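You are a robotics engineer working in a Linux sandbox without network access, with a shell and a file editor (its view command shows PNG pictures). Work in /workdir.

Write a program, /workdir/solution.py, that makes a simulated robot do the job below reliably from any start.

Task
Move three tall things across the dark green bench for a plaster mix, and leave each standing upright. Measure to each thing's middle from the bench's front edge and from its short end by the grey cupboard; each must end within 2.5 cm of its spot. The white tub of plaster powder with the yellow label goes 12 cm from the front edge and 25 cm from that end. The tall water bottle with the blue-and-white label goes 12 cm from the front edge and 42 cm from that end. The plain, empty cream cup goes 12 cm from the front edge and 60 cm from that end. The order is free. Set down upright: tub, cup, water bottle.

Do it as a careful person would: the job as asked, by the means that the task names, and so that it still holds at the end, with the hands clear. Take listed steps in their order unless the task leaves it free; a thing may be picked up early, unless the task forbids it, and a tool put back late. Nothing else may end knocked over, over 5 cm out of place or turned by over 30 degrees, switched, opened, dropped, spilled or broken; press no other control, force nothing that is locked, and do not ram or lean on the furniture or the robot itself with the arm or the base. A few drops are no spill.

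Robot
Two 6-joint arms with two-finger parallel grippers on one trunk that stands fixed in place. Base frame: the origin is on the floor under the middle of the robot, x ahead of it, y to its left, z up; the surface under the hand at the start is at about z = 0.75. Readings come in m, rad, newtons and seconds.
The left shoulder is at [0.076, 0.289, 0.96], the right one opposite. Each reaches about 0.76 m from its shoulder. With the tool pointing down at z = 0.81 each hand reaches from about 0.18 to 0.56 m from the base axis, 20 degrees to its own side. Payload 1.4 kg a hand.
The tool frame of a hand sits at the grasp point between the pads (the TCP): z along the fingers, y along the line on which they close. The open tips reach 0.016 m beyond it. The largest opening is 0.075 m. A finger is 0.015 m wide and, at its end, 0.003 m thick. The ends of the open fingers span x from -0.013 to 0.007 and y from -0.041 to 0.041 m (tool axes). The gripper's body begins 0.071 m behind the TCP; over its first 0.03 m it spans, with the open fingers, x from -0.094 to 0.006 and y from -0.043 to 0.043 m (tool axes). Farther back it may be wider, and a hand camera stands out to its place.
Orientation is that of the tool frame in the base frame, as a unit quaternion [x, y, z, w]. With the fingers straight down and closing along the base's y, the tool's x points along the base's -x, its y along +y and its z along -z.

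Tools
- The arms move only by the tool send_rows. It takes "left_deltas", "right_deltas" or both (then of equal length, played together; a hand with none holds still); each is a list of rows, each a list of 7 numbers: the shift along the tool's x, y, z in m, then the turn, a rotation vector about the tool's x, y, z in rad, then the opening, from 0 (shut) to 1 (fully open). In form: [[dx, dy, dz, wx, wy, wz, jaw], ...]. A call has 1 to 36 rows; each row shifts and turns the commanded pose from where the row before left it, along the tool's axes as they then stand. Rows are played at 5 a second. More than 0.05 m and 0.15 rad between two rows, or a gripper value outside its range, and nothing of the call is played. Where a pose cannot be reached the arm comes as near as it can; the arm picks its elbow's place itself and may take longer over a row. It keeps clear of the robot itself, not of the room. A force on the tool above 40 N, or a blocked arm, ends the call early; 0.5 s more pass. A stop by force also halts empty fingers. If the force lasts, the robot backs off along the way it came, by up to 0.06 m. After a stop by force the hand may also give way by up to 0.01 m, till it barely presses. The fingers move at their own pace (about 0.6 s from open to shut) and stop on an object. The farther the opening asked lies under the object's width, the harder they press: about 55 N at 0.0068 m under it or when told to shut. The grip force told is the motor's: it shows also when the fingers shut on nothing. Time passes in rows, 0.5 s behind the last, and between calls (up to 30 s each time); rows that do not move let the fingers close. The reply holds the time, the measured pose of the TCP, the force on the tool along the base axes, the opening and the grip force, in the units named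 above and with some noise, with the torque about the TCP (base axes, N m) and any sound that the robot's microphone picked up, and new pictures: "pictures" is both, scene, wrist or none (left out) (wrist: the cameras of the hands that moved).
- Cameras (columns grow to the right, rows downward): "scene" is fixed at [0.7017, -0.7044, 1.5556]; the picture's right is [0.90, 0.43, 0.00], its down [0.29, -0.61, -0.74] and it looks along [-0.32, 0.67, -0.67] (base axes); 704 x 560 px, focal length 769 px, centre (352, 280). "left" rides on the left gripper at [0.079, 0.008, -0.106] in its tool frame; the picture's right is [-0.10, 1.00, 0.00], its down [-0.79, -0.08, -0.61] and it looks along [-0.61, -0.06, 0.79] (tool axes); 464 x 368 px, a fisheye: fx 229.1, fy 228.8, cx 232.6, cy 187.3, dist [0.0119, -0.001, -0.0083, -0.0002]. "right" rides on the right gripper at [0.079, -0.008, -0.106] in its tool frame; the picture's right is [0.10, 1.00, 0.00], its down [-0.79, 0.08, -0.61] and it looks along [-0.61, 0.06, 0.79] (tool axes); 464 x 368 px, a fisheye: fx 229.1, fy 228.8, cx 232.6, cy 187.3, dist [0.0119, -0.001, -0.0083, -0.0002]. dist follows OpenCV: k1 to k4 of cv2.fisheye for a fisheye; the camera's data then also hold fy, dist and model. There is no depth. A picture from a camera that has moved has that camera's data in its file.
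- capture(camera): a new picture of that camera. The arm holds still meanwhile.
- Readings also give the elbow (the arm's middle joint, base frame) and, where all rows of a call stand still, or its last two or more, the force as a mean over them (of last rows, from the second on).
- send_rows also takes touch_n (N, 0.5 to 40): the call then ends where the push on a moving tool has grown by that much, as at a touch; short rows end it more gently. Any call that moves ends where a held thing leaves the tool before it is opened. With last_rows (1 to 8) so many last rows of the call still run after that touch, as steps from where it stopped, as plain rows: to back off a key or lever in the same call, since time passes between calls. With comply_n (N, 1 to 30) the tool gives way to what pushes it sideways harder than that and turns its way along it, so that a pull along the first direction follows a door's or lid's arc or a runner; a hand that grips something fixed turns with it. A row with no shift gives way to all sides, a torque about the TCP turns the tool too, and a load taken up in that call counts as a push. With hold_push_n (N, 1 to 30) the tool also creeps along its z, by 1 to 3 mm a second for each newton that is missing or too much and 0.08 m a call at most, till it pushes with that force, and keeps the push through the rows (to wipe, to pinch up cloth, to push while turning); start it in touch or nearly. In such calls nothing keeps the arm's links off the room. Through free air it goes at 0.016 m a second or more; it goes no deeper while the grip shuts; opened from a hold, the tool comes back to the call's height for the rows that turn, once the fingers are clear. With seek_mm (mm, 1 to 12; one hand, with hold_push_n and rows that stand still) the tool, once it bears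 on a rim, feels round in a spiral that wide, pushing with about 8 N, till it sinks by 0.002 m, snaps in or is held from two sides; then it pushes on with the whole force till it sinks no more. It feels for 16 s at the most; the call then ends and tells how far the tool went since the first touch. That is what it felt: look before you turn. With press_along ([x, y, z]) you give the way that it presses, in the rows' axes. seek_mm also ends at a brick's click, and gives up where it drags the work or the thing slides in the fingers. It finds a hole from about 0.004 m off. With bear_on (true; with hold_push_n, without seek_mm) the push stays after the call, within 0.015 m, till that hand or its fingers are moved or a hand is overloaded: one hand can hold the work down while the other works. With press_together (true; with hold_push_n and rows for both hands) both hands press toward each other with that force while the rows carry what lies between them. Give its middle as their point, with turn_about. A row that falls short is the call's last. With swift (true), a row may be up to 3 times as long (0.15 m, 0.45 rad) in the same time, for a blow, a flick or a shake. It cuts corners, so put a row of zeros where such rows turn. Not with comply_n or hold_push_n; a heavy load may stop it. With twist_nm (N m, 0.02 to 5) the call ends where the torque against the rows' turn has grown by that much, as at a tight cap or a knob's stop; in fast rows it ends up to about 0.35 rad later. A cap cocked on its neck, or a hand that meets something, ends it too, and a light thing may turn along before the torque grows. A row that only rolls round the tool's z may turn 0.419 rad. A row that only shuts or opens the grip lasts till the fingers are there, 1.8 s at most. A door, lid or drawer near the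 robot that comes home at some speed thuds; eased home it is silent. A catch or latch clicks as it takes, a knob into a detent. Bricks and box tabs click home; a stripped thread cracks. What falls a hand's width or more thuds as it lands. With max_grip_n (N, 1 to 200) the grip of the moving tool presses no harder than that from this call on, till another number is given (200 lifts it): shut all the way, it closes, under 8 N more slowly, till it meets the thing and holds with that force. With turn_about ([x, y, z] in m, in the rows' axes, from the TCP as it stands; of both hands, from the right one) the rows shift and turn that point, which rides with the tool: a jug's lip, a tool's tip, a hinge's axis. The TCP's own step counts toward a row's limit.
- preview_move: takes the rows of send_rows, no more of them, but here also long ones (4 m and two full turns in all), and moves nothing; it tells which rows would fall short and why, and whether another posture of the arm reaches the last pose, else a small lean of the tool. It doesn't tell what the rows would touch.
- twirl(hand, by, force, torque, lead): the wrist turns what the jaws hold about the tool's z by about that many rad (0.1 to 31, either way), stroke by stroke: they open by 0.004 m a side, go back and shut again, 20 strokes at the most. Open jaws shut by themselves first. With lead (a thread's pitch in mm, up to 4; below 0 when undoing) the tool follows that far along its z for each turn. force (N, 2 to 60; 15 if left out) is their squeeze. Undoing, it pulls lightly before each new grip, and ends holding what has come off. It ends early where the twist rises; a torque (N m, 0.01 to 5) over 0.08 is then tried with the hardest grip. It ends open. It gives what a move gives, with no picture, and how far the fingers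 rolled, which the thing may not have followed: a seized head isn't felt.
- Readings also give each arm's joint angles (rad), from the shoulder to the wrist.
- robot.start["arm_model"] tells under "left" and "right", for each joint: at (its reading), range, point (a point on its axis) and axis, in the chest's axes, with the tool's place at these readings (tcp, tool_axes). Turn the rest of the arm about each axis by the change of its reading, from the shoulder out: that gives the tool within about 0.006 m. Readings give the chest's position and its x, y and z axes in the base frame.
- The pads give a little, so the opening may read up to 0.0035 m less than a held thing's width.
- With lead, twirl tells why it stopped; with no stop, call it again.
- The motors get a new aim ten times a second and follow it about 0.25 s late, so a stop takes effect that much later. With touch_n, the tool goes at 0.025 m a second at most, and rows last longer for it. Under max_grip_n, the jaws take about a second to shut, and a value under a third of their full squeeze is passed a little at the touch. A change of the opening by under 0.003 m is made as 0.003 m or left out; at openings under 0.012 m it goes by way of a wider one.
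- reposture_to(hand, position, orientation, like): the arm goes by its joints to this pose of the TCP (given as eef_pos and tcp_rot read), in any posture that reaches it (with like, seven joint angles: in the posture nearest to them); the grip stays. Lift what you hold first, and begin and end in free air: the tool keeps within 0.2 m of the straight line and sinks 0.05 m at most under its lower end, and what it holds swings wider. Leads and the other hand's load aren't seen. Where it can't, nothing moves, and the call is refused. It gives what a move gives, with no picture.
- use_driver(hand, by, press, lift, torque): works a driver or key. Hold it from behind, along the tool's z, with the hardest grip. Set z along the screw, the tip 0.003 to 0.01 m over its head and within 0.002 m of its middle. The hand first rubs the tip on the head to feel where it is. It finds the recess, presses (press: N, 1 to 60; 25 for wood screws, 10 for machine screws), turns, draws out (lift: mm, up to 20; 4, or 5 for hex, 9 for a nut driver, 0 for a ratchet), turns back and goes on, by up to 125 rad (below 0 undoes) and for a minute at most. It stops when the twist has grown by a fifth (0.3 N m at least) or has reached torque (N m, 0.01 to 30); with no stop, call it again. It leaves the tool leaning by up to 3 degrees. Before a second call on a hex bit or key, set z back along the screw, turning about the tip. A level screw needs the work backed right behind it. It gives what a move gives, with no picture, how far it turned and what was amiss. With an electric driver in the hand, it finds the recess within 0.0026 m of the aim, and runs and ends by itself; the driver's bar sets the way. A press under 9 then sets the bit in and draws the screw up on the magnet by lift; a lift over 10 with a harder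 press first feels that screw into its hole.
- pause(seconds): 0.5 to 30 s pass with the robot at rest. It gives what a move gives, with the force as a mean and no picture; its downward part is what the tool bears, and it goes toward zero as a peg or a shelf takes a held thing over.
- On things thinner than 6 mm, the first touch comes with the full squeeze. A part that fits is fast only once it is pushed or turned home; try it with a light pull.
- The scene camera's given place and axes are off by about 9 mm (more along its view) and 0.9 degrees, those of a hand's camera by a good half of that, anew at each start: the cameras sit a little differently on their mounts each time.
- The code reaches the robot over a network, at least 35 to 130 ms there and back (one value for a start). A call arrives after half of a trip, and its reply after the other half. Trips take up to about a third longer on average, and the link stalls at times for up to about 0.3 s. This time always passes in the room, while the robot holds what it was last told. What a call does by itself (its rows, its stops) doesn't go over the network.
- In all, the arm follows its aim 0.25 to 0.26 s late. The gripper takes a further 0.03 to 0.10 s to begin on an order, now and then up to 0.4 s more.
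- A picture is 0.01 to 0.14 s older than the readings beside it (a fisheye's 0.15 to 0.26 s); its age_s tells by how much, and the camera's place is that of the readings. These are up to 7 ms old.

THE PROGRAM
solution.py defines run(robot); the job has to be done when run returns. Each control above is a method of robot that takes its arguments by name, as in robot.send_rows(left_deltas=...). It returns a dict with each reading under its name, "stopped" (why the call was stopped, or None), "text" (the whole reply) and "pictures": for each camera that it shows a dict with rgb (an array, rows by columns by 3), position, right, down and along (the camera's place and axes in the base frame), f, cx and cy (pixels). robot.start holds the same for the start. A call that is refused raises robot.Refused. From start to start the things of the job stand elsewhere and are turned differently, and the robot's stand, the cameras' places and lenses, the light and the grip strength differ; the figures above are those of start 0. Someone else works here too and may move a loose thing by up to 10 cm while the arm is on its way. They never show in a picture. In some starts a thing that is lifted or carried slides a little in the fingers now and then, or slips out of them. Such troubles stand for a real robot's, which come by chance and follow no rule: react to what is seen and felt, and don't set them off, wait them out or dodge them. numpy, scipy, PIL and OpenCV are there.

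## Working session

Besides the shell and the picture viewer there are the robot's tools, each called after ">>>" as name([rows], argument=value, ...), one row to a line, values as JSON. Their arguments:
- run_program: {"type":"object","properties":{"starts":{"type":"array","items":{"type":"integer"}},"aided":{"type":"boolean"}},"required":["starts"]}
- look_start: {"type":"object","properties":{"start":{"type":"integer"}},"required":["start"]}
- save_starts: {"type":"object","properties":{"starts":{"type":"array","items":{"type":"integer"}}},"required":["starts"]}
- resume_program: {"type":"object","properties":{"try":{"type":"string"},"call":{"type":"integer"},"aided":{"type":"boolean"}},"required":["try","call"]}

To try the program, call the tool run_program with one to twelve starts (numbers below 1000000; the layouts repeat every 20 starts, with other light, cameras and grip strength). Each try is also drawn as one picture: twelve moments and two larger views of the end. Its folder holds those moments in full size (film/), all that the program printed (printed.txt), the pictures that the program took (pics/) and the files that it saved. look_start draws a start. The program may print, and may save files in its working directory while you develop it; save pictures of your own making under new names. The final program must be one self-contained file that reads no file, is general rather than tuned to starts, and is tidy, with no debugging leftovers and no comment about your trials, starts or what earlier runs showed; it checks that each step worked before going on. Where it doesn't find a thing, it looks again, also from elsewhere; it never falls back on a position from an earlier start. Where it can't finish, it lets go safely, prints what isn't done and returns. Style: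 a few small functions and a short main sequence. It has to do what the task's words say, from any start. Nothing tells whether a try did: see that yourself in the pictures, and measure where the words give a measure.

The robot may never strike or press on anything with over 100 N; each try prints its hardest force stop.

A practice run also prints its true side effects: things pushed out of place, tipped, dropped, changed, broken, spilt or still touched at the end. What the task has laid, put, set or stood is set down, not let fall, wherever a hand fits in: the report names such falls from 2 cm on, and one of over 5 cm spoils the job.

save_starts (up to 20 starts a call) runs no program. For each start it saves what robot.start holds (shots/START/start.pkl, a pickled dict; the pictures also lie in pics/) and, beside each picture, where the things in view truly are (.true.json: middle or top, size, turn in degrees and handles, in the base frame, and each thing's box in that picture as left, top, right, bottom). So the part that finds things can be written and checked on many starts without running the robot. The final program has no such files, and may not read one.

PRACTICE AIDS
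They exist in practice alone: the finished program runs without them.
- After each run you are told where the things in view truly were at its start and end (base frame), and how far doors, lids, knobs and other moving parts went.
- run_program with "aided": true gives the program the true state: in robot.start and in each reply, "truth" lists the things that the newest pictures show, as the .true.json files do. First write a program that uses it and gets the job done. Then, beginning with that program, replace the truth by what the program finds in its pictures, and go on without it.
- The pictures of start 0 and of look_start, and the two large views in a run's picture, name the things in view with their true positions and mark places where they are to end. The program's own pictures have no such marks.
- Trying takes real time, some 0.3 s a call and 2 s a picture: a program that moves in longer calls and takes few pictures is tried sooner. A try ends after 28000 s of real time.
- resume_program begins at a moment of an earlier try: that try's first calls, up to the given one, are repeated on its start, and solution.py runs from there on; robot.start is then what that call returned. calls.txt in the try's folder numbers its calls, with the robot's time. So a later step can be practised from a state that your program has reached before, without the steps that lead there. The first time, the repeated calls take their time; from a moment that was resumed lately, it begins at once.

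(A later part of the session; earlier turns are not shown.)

View /workdir/runs/002_start1/film.png

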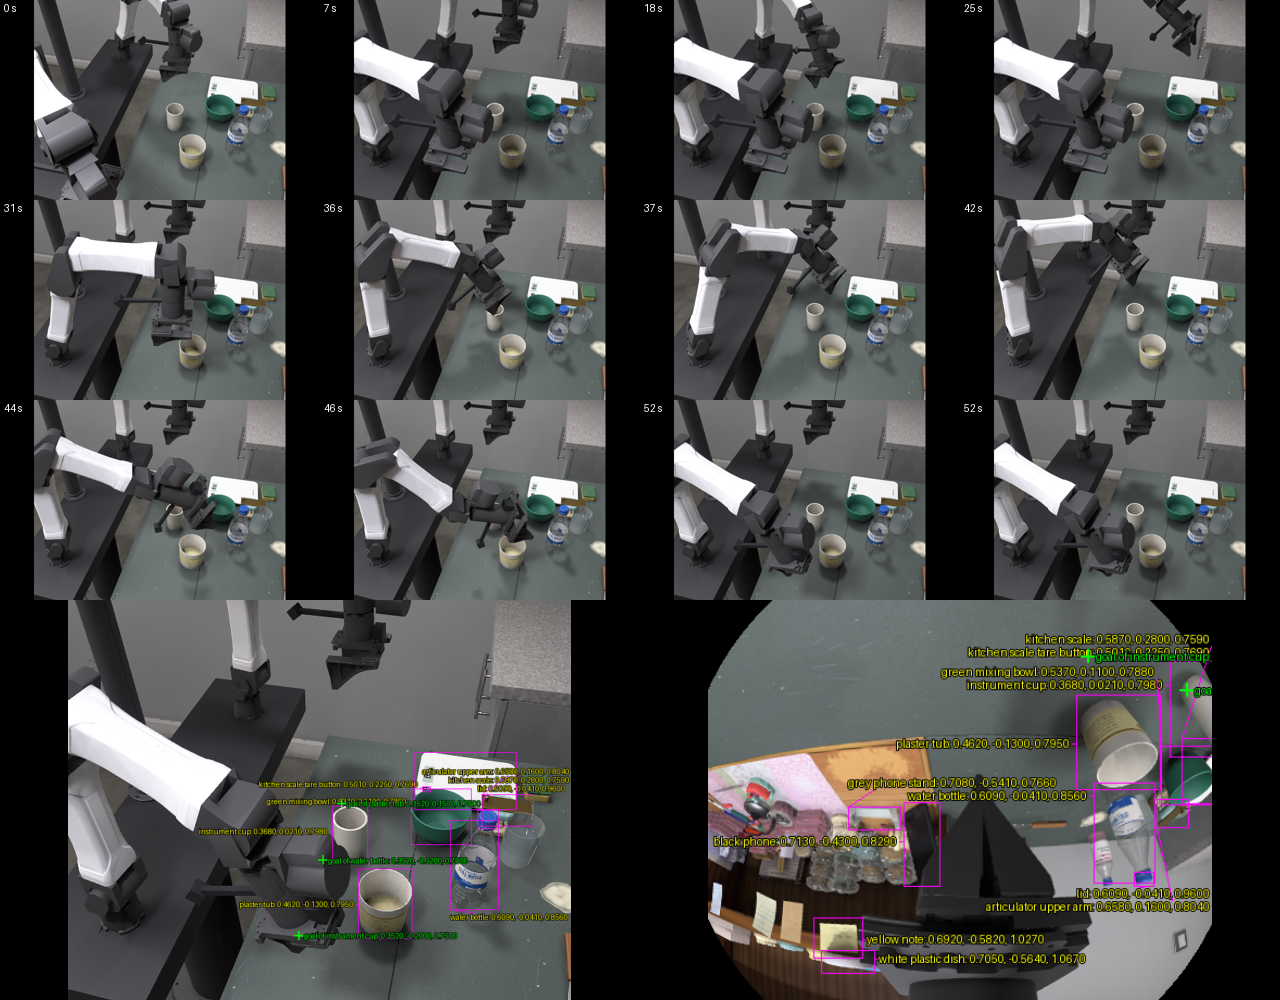

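```bash
cd /workdir; python3 -c "
import pickle,cv2,numpy as np
L=pickle.load(open('runs/002_start1/log.pkl','rb'))
ims=[]
for i,h in [(3,'left'),(4,'left'),(5,'left'),(11,'right'),(12,'right'),(13,'right'),(16,'right'),(17,'right'),(19,'right')]:
    im=L[i]['pictures'][h]['rgb'].copy(); cv2.putText(im,str(i),(10,30),0,1,(255,0,0),2); ims.append(im)
cv2.imwrite('v/a.png',np.vstack([np.hstack(ims[3*k:3*k+3]) for k in range(3)])[...,::-1])
print([(t['name'],t.get('box')) for t in L[3]['truth']]); print([(t['name'],t.get('box')) for t in L[11]['truth']])
"
```

```text
[('plaster tub', None), ('workbench', None), ('instrument cup', None), ('water bottle', None), ('kitchen scale tare button', None), ('green mixing bowl', None), ('kitchen scale', None), ('articulator upper arm', None), ('brass hinge articulator', None), ('lid', None), ('water beaker', None), ('sponge', None)]
[('plaster tub', None), ('workbench', None), ('instrument cup', None), ('water bottle', None), ('lid', None), ('kitchen scale tare button', None), ('green mixing bowl', None), ('kitchen scale', None), ('black phone', None), ('water beaker', None), ('plaster mixing spatula', None), ('articulator upper arm', None), ('brass hinge articulator', None)]
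```

View /workdir/v/a.png

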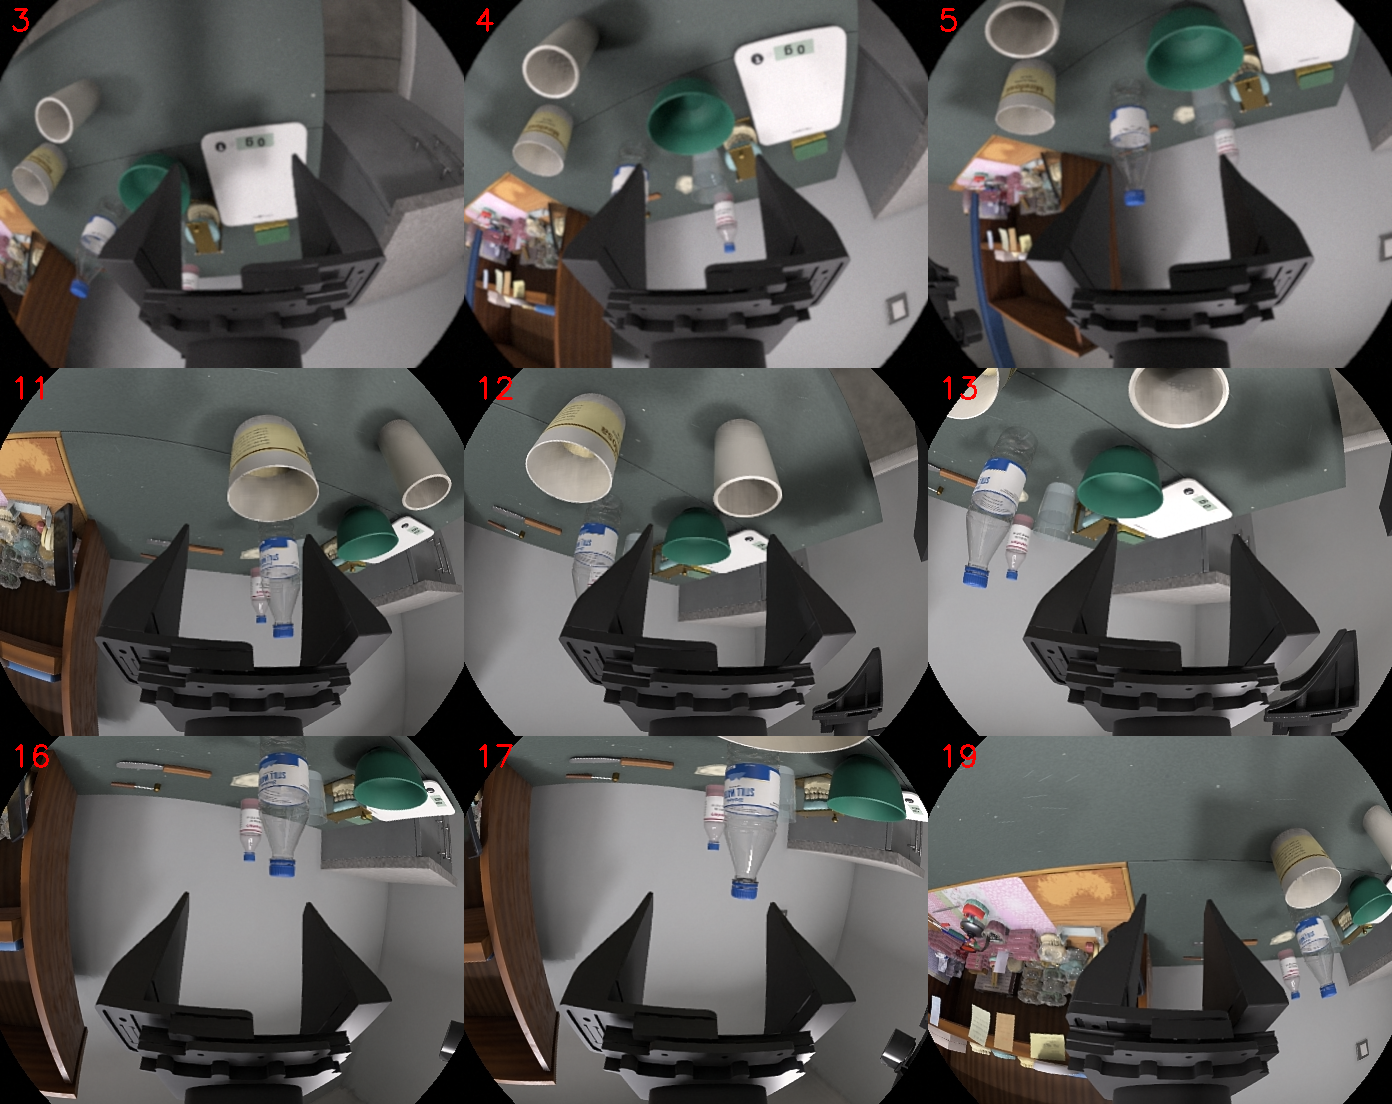

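```bash
cd /workdir; cat > dev/cam.py <<'E'
import numpy as np, cv2, pickle, json
from scipy.spatial.transform import Rotation as Rot
from scipy.ndimage import map_coordinates
from scipy.optimize import least_squares
np.set_printoptions(precision=4,suppress=True,linewidth=200)
def axes(pic):
    R=np.array([pic['right'],pic['down'],pic['along']]).T
    return Rot.from_matrix(R).as_matrix()
def proj(pic,P,p=None,R=None):
    p=pic['position'] if p is None else p; R=axes(pic) if R is None else R
    c=(np.asarray(P)-p)@R
    r=np.hypot(c[...,0],c[...,1])+1e-12; th=np.arctan2(r,c[...,2])
    if 'dist' in pic:
        k=pic['dist']; d=th*(1+k[0]*th**2+k[1]*th**4+k[2]*th**6+k[3]*th**8); d=np.where(th>1.35,1e3,d)
    else: d=np.tan(np.minimum(th,1.5))
    return np.stack([pic['cx']+pic['f']*d*c[...,0]/r,pic['cy']+pic.get('fy',pic['f'])*d*c[...,1]/r],-1)
def circle(c,r,z,n=48):
    a=np.linspace(0,2*np.pi,n,endpoint=False); return np.c_[c[0]+r*np.cos(a),c[1]+r*np.sin(a),np.full(n,z)]
def bench_frame(t):
    y=np.radians(t['yaw']); u=np.array([np.cos(y),np.sin(y),0]); v=np.array([-u[1],u[0],0])
    return np.array(t['top'])-0.74*u-0.365*v,u,v
def truth_of(start):
    T={}
    for c in ['scene','left','right']:
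        for t in json.load(open(f'/workdir/shots/{start}/pics/000_{c}.true.json'))['things']: T.setdefault(t['name'],t)
    return T
def curves(T):
    o,u,v=bench_frame(T['workbench']); s=np.linspace(0,1,80)[:,None]
    C={'front':o+u*s*1.48,'end':o+v*s*.73,'back':o+.73*v+u*s*.7}
    for n,r,z in [('plaster tub',.045,.84),('instrument cup',.033,.845),('green mixing bowl',.0585,.826),('lid',.016,.966)]:
        if n in T: C[n]=circle(T[n]['centre'],r,z)
    return C
def draw(pic,C,p=None,R=None,s=2,col=(255,0,0),im=None):
    if im is None: im=cv2.resize(pic['rgb'],None,fx=s,fy=s,interpolation=cv2.INTER_CUBIC)
    for c in C.values():
        for x,y in proj(pic,c,p,R):
            if abs(x)<2000 and abs(y)<2000: cv2.circle(im,(int(round((x+.5)*s-.5)),int(round((y+.5)*s-.5))),1,col,-1)
    return im
def sheet(ims,n,name):
    h=max(i.shape[0] for i in ims); w=max(i.shape[1] for i in ims)
    ims=[np.pad(i,((0,h-i.shape[0]),(0,w-i.shape[1]),(0,0))) for i in ims]
    while len(ims)%n: ims.append(ims[0]*0)
    cv2.imwrite('/workdir/v/'+name+'.png',np.vstack([np.hstack(ims[k:k+n]) for k in range(0,len(ims),n)])[...,::-1])
E
cat > t1.py <<'E'
import sys; sys.path.insert(0,'dev')
from cam import *
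L=pickle.load(open('runs/002_start1/log.pkl','rb'))
T=truth_of(1); C=curves(T)
sheet([draw(L[i]['pictures'][h],C,s=1.5) for i,h in [(0,'left'),(4,'left'),(11,'right'),(17,'right')]],2,'a')
E
python3 t1.py
```

```text
(no output)
```

View /workdir/v/a.png

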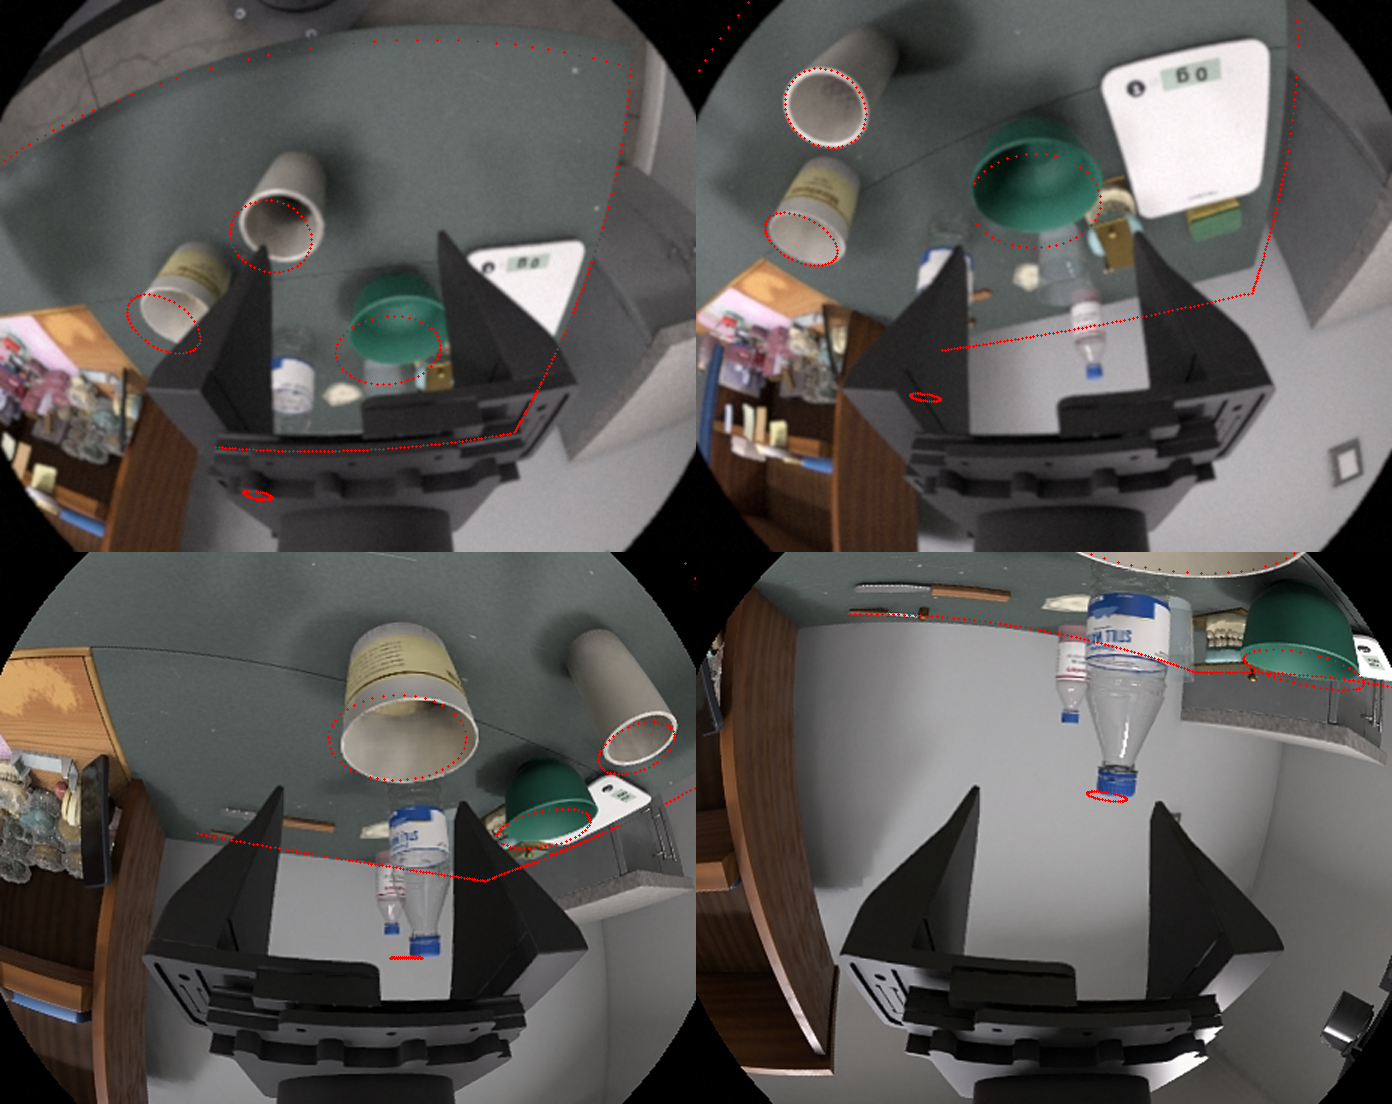

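```bash
cd /workdir; cat > t1.py <<'E'
import sys; sys.path.insert(0,'dev')
from cam import *
L=pickle.load(open('runs/002_start1/log.pkl','rb'))
def crop(im,x0,y0,x1,y1,s): return cv2.resize(im[y0:y1,x0:x1],None,fx=s,fy=s,interpolation=cv2.INTER_CUBIC)
s5=pickle.load(open('shots/5/start.pkl','rb'))['pictures']['scene']['rgb']
a=[crop(L[17]['pictures']['right']['rgb'],230,0,340,175,4)[::-1,::-1],crop(s5,490,275,600,470,3.6),crop(s5,170,305,320,520,3.3)]
sheet(a,3,'a')
E
python3 t1.py
```

```text
(no output)
```

View /workdir/v/a.png

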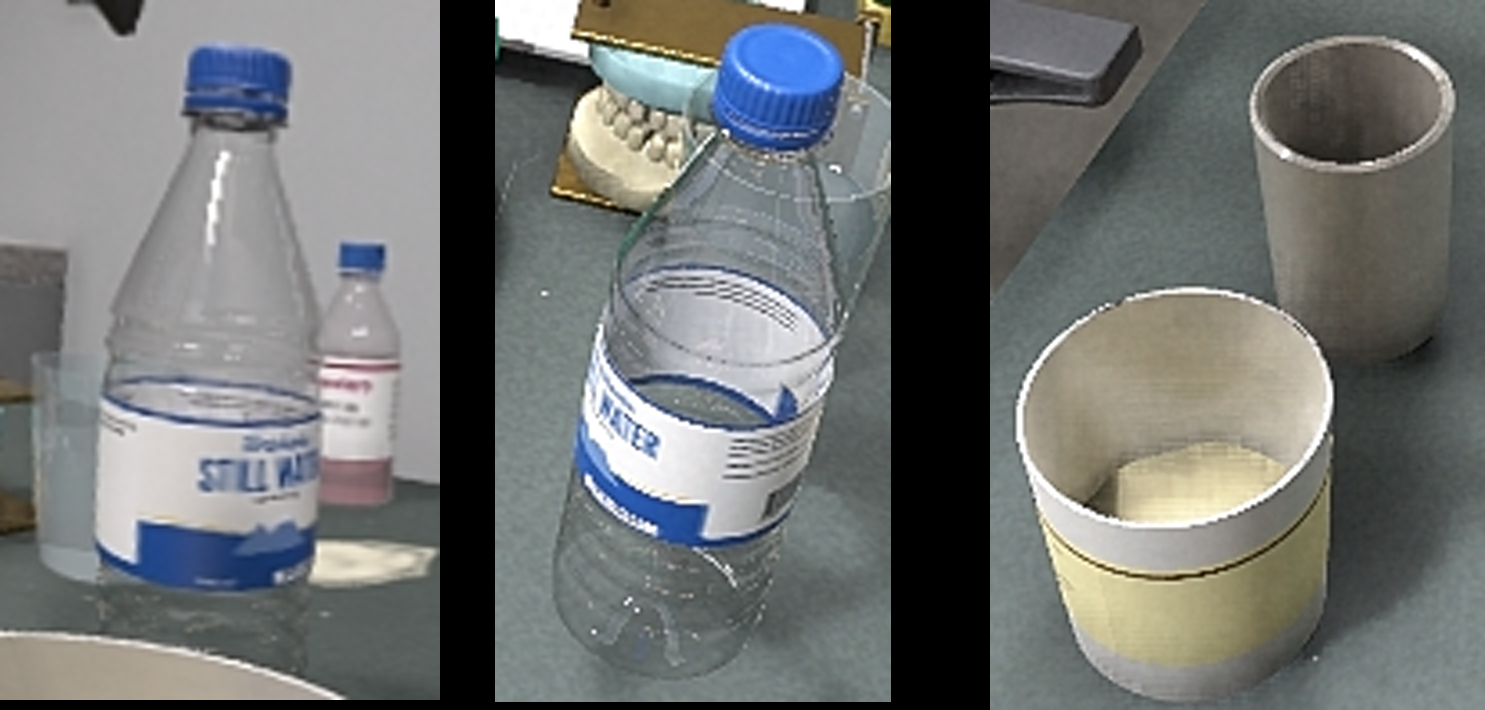

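```bash
cd /workdir; cat > t1.py <<'E'
import sys; sys.path.insert(0,'dev')
from cam import *
ims=[]
for i,c in [(0,'scene'),(12,'left'),(9,'left'),(14,'scene')]:
    s=pickle.load(open(f'shots/{i}/start.pkl','rb')); pic=s['pictures'][c]; T=truth_of(i)
    o,u,v=bench_frame(T['workbench'])
    g=np.stack(np.meshgrid(np.linspace(.05,.7,30),np.linspace(.03,.3,20)),-1).reshape(-1,2)
    px=proj(pic,o+g[:,:1]*u+g[:,1:]*v).round().astype(int); H,W=pic['rgb'].shape[:2]
    px=px[(px[:,0]>=0)&(px[:,0]<W)&(px[:,1]>=0)&(px[:,1]<H)]
    l=np.log(cv2.GaussianBlur(pic['rgb'].astype(np.float32),(0,0),1)+4)
    f=np.stack([l[...,0]-l[...,1],l[...,2]-l[...,1],l[...,1]],-1)
    ref=np.median(f[px[:,1],px[:,0]],0); print(i,c,ref); f-=ref
    def cm(a,k): return cv2.resize(cv2.applyColorMap(np.clip(128+a*128/k,0,255).astype(np.uint8),cv2.COLORMAP_TURBO)[...,::-1],(400,318))
    ims+=[cv2.resize(pic['rgb'],(400,318)),cm(f[...,0],.3),cm(f[...,1],.3),cm(f[...,2],1.2)]
sheet(ims,4,'a')
E
python3 t1.py
```

```text
0 scene [-0.1204 -0.0074  4.9358]
12 left [-0.1208  0.0046  4.6836]
9 left [-0.0845 -0.042   5.0901]
14 scene [-0.1165 -0.0103  4.8962]
```

View /workdir/v/a.png

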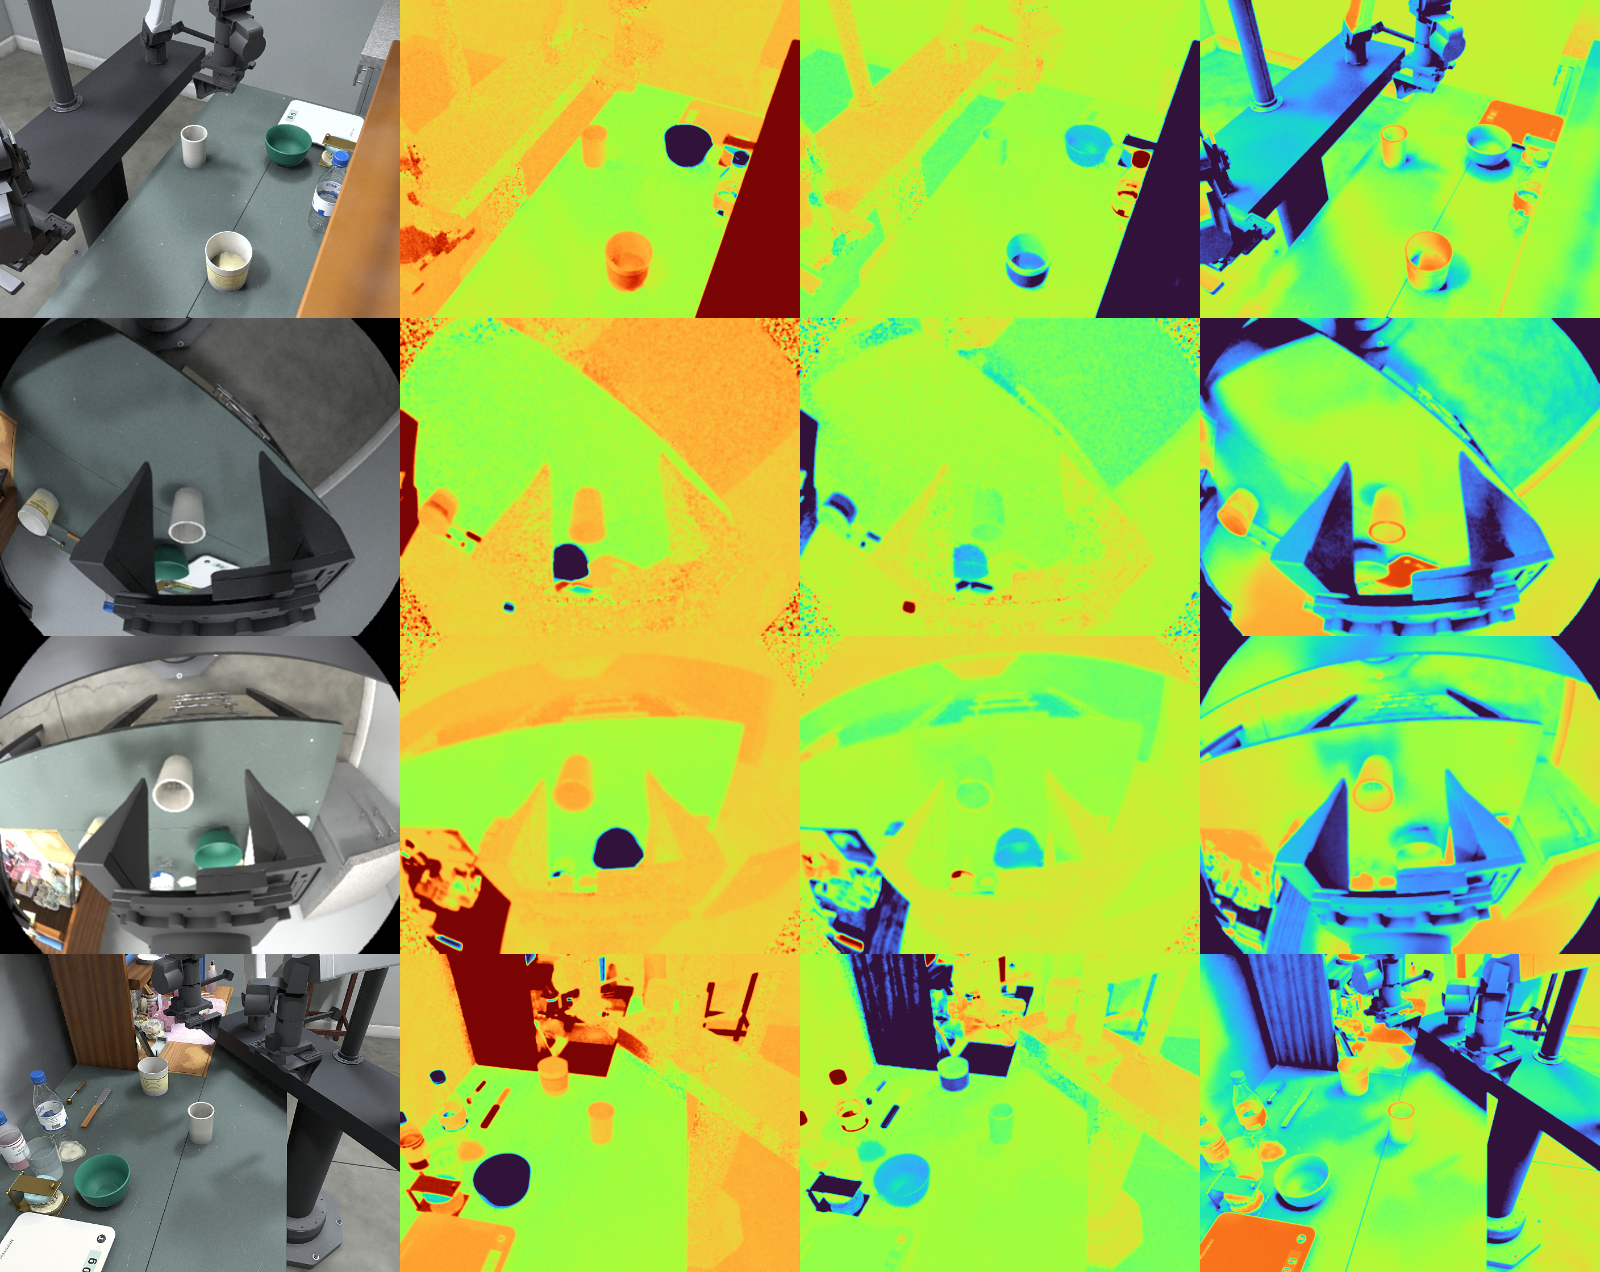

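```bash
cd /workdir; cat > dev/fit.py <<'E'
from cam import *
def soft(a,lo,hi): return np.clip((a-lo)/(hi-lo),0,1)
def maps(pic,T,ref=None):
    l=np.log(cv2.GaussianBlur(pic['rgb'].astype(np.float32),(0,0),1)+4)
    f=np.stack([l[...,0]-l[...,1],l[...,2]-l[...,1],l[...,1]],-1)
    if ref is None:
        o,u,v=bench_frame(T['workbench'])
        g=np.stack(np.meshgrid(np.linspace(.05,.7,30),np.linspace(.03,.3,20)),-1).reshape(-1,2)
        px=proj(pic,o+g[:,:1]*u+g[:,1:]*v).round().astype(int); H,W=pic['rgb'].shape[:2]
        px=px[(px[:,0]>=0)&(px[:,0]<W)&(px[:,1]>=0)&(px[:,1]<H)]
        ref=np.median(f[px[:,1],px[:,0]],0)
    f=f-ref; r,b,g=f.transpose(2,0,1)
    dark=soft(g,-.6,-.9)
    bench=soft(np.hypot(r,.7*b),.10,.03)*(1-dark)
    return dict(ref=ref,bench=bench,dark=dark,pale=soft(r,.02,.11)*soft(r,.45,.3)*(1-dark),blue=soft(b,.1,.4),green=soft(r,-.1,-.4)*soft(b,.1,0),rgb=cv2.GaussianBlur(pic['rgb'].astype(np.float32),(0,0),.7))
def samp(m,px): return cv2.remap(m.astype(np.float32),px[...,0].astype(np.float32),px[...,1].astype(np.float32),cv2.INTER_LINEAR,borderMode=cv2.BORDER_CONSTANT,borderValue=(np.nan,)*4)
def frustum(eye,c,z0,z1,r0,r1,n=14):
    d=eye[:2]-c[:2]; a0=np.arctan2(d[1],d[0]); re=r0+(r1-r0)*(eye[2]-z0)/(z1-z0)
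    h=np.arccos(np.clip(re/np.linalg.norm(d),-1,1))
    near=a0+np.linspace(-h,h,n+2)[1:-1]; far=a0+np.linspace(h,2*np.pi-h,n+2)[1:-1]; s=np.linspace(.1,.9,n)
    def pt(a,s): 
        a,s=np.broadcast_arrays(a,s); r=r0+(r1-r0)*s; return np.c_[c[0]+r*np.cos(a),c[1]+r*np.sin(a),z0+(z1-z0)*s]
    A=np.r_[far if eye[2]>z1 else near,near if eye[2]>z0 else far,np.full(n,a0+h),np.full(n,a0-h)]; S=np.r_[np.ones(n),np.zeros(n),s,s]
    arc=np.arange(4*n)<2*n
    P=pt(A,S); return P,pt(A+.02*arc,S+.02*~arc),P+.02*([c[0],c[1],(z0+z1)/2]-P)
def line(a,b,inward,n=40):
    P=np.linspace(a,b,n); return P,P+.001*(b-a),P+.001*inward
def edges(pic,M,key,curve,p,R,reach):
    P,Pt,Pi=[proj(pic,c,p,R) for c in curve]
    t=Pt-P; n=np.c_[t[:,1],-t[:,0]]; n/=np.linalg.norm(n,axis=1,keepdims=True)+1e-12; n*=-np.sign(((Pi-P)*n).sum(1))[:,None]
    s=np.arange(-reach-3,reach+3.1,.5); L=P[:,None]+s[None,:,None]*n[:,None]
    rgb=samp(M['rgb'],L); grad=np.linalg.norm(rgb[:,7:-5]-rgb[:,5:-7],axis=2); s=s[6:-6]
    if key=='seam':
        g=np.log(rgb[...,1]+1); step=(np.minimum(g[:,:-12],g[:,12:])-g[:,6:-6])*12; b=samp(M['bench'],L); step=np.minimum(step,1.5)*np.minimum(b[:,:-12],b[:,12:]); grad=np.maximum(step,0)
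    else:
        m=samp(M[key],L); step=m[:,:-12]-m[:,12:]
        dk=samp(M['dark'],L)
        if key=='pale': step=step*(1-dk[:,12:])
    step=np.nan_to_num(step); grad=np.nan_to_num(grad)
    k=np.argmax(cv2.blur(step,(7,1))-.1*(s/reach)**2,1); ok=step[np.arange(len(k)),k]>.5
    w=(abs(s[None]-s[k][:,None])<=2.5)*grad**4+1e-12; off=(w*s).sum(1)/w.sum(1)
    return ok,P+off[:,None]*n,n
SH=dict(tub0=.039,tub1=.045,tubh=.09,cup0=.027,cup1=.033,cuph=.095,capr=.016,cap0=.196,cap1=.216,seam=.26,front=0.,end=0.,back=.73)
def models(T,eye,S):
    o,u,v=bench_frame(T['workbench']); out=[]
    out.append(('bench',line(o+S['front']*v+.02*u,o+1.2*u+S['front']*v,v,60)))
    out.append(('bench',line(o+S['end']*u+.02*v,o+.7*v+S['end']*u,u)))
    out.append(('bench',line(o+S['back']*v+.02*u,o+S['back']*v+.7*u,-v,30)))
    out.append(('seam',line(o+S['seam']*v+.02*u,o+S['seam']*v+.72*u,v)))
    for n,k in [('plaster tub','tub'),('instrument cup','cup')]:
        out.append(('pale',frustum(eye,np.array(T[n]['centre']),.75,.75+S[k+'h'],S[k+'0'],S[k+'1'])))
    out.append(('blue',frustum(eye,np.array(T['water bottle']['centre']),.75+S['cap0'],.75+S['cap1'],S['capr'],S['capr'],6)))
    return out
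def campose(pic,x,pivot=None):
    r=Rot.from_rotvec(x[3:]).as_matrix(); pivot=pic['position'] if pivot is None else pivot
    return pivot+r@(pic['position']-pivot)+x[:3],r@axes(pic)
def fitcam(pic,T,S=SH,pivot=None,ref=None,reaches=(24,16,10,6,4,3),sp=.01,sr=.06):
    M=maps(pic,T,ref); x=np.zeros(6)
    for reach in reaches:
        p,R=campose(pic,x,pivot); mods=models(T,p,S); obs=[edges(pic,M,k,c,p,R,reach) for k,c in mods]
        P=np.vstack([c[0][o[0]] for (k,c),o in zip(mods,obs)]); Q=np.vstack([o[1][o[0]] for o in obs]); N=np.vstack([o[2][o[0]] for o in obs])
        def res(x): return ((proj(pic,P,*campose(pic,x,pivot))-Q)*N).sum(1)
        def f(x):
            r=res(x); c=reach/5; return np.r_[np.sign(r)*np.sqrt(np.log1p((r/c)**2)),x[:3]/sp,x[3:]/sr]
        x=least_squares(f,x,x_scale=[.01]*3+[.05]*3).x
    return x,obs,res(x),M
def show(pic,T,x,obs,S=SH,pivot=None,s=1.5):
    p,R=campose(pic,x,pivot)
    im=draw(pic,{i:c[0] for i,(k,c) in enumerate(models(T,p,S))},p,R,s)
    for ok,Q,N in obs:
        for q in Q[ok]: im[int(round((q[1]+.5)*s-.5))%im.shape[0],int(round((q[0]+.5)*s-.5))%im.shape[1]]=(255,255,0)
    return im
E
cat > t2.py <<'E'
import sys; sys.path.insert(0,'dev')
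from fit import *
S=dict(SH); keys=list(S)
data=[(pickle.load(open(f'shots/{i}/start.pkl','rb'))['pictures']['scene'],truth_of(i)) for i in range(20) if i!=15]
for it in range(3):
    F=[fitcam(pic,T,S,reaches=(16,10,6,4,3),sp=.006,sr=.01) for pic,T in data]
    def res(z):
        S2=dict(zip(keys,z[:len(keys)])); out=[]
        for j,((pic,T),(x,obs,_,_)) in enumerate(zip(data,F)):
            x=z[len(keys)+6*j:][:6]; p,R=campose(pic,x); p0,_=campose(pic,F[j][0])
            for (k,c),(ok,Q,N) in zip(models(T,p0,S2),obs): out.append(((proj(pic,c[0],p,R)-Q)*N).sum(1)[ok])
            out.append(np.r_[x[:3]/.006,x[3:]/.01]*.5)
        return np.concatenate(out)
    z=least_squares(res,np.r_[[S[k] for k in keys],np.concatenate([f[0] for f in F])],loss='cauchy',f_scale=.7,x_scale=.01,max_nfev=12).x
    S=dict(zip(keys,z)); print({k:round(float(v),4) for k,v in S.items()})
for (pic,T),f in zip(data,F): print(f[0][:3]*1000,np.degrees(f[0][3:]),np.median(abs(f[2])).round(2),[int(o[0].sum()) for o in f[1]])
sheet([show(*data[j],F[j][0],F[j][1],S,s=1) for j in [2,7,13,17]],2,'a')
E
time python3 t2.py
```

```text
{'tub0': 0.0401, 'tub1': 0.0458, 'tubh': 0.0902, 'cup0': 0.0297, 'cup1': 0.0329, 'cuph': 0.0946, 'capr': 0.0151, 'cap0': 0.1957, 'cap1': 0.2146, 'seam': 0.2606, 'front': 0.001, 'end': 0.0011, 'back': 0.7285}
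{'tub0': 0.0402, 'tub1': 0.0458, 'tubh': 0.0902, 'cup0': 0.0297, 'cup1': 0.0329, 'cuph': 0.0946, 'capr': 0.0151, 'cap0': 0.1961, 'cap1': 0.2145, 'seam': 0.2663, 'front': 0.001, 'end': 0.0011, 'back': 0.7283}
{'tub0': 0.0401, 'tub1': 0.0458, 'tubh': 0.0904, 'cup0': 0.0297, 'cup1': 0.033, 'cuph': 0.0947, 'capr': 0.0151, 'cap0': 0.1965, 'cap1': 0.2148, 'seam': 0.2685, 'front': 0.0009, 'end': 0.0008, 'back': 0.7289}
[2.229  1.2084 0.9576] [-0.9682 -0.2545  0.6458] 0.2 [40, 23, 0, 15, 53, 38, 24]
[-9.1665 -5.1225  7.2028] [0.077  1.1001 0.3376] 0.29 [28, 24, 0, 16, 54, 44, 24]
[ 0.7672 -3.0213  4.3692] [ 1.0575 -0.5345  0.0655] 0.33 [40, 24, 0, 38, 50, 45, 24]
[ 9.3272 -3.772   1.8394] [ 0.0918  0.3699 -0.2933] 0.34 [42, 32, 0, 40, 50, 37, 24]
[-1.6213 11.9626 -1.6797] [-0.1363 -0.4713  0.9002] 0.22 [37, 11, 11, 8, 24, 46, 24]
[-2.5313  1.4506 -5.1298] [ 0.1182 -1.0053  0.9207] 0.27 [36, 22, 0, 17, 37, 41, 24]
[-9.6109 -8.2774 -4.1475] [-0.5547  0.3842  1.4693] 0.27 [59, 1, 0, 16, 36, 19, 24]
[-6.5271 -5.9125  4.4145] [-0.3415 -0.886  -0.2091] 0.38 [54, 26, 0, 33, 48, 22, 24]
[  8.1543 -10.3652  -2.564 ] [1.4554 0.8521 0.3182] 0.33 [35, 16, 0, 17, 29, 53, 24]
[2.6213 1.5976 1.6839] [0.6188 0.3552 0.565 ] 0.19 [49, 0, 0, 11, 48, 46, 24]
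[12.7111 -0.9066  0.7476] [-0.4452 -0.7473 -0.0174] 0.26 [42, 14, 3, 14, 47, 54, 24]
[ 8.4974 -8.0731 12.0811] [-0.8087 -0.0433 -0.3893] 0.33 [26, 17, 0, 38, 51, 52, 24]
[ 6.947  -1.4372 -1.9618] [ 0.3968 -0.5087  0.2146] 0.34 [22, 16, 9, 24, 56, 50, 24]
[ 2.7776 -0.4299  1.3644] [-0.944  -0.4991  0.3648] 0.33 [60, 6, 0, 35, 39, 33, 24]
[ -9.0174   0.6853 -14.4479] [ 1.1889 -0.5093  0.0844] 0.4 [24, 0, 10, 25, 32, 55, 24]
[-9.9127  1.7925  5.2199] [0.5131 0.4914 0.7979] 0.46 [52, 5, 10, 24, 44, 22, 24]
[-1.3907 -1.1752  6.7321] [ 0.4695 -0.2701 -1.2168] 0.25 [36, 0, 0, 14, 52, 39, 24]
[-6.1495 -4.3084  9.9787] [-0.4084 -0.8745 -0.6565] 0.33 [52, 14, 0, 21, 47, 22, 24]
[ 3.8411 -1.4586 -3.7157] [-0.1001 -0.055  -0.3878] 0.22 [43, 17, 0, 15, 53, 42, 24]
real	1m0.068s
user	1m3.016s
sys	0m0.825s
```

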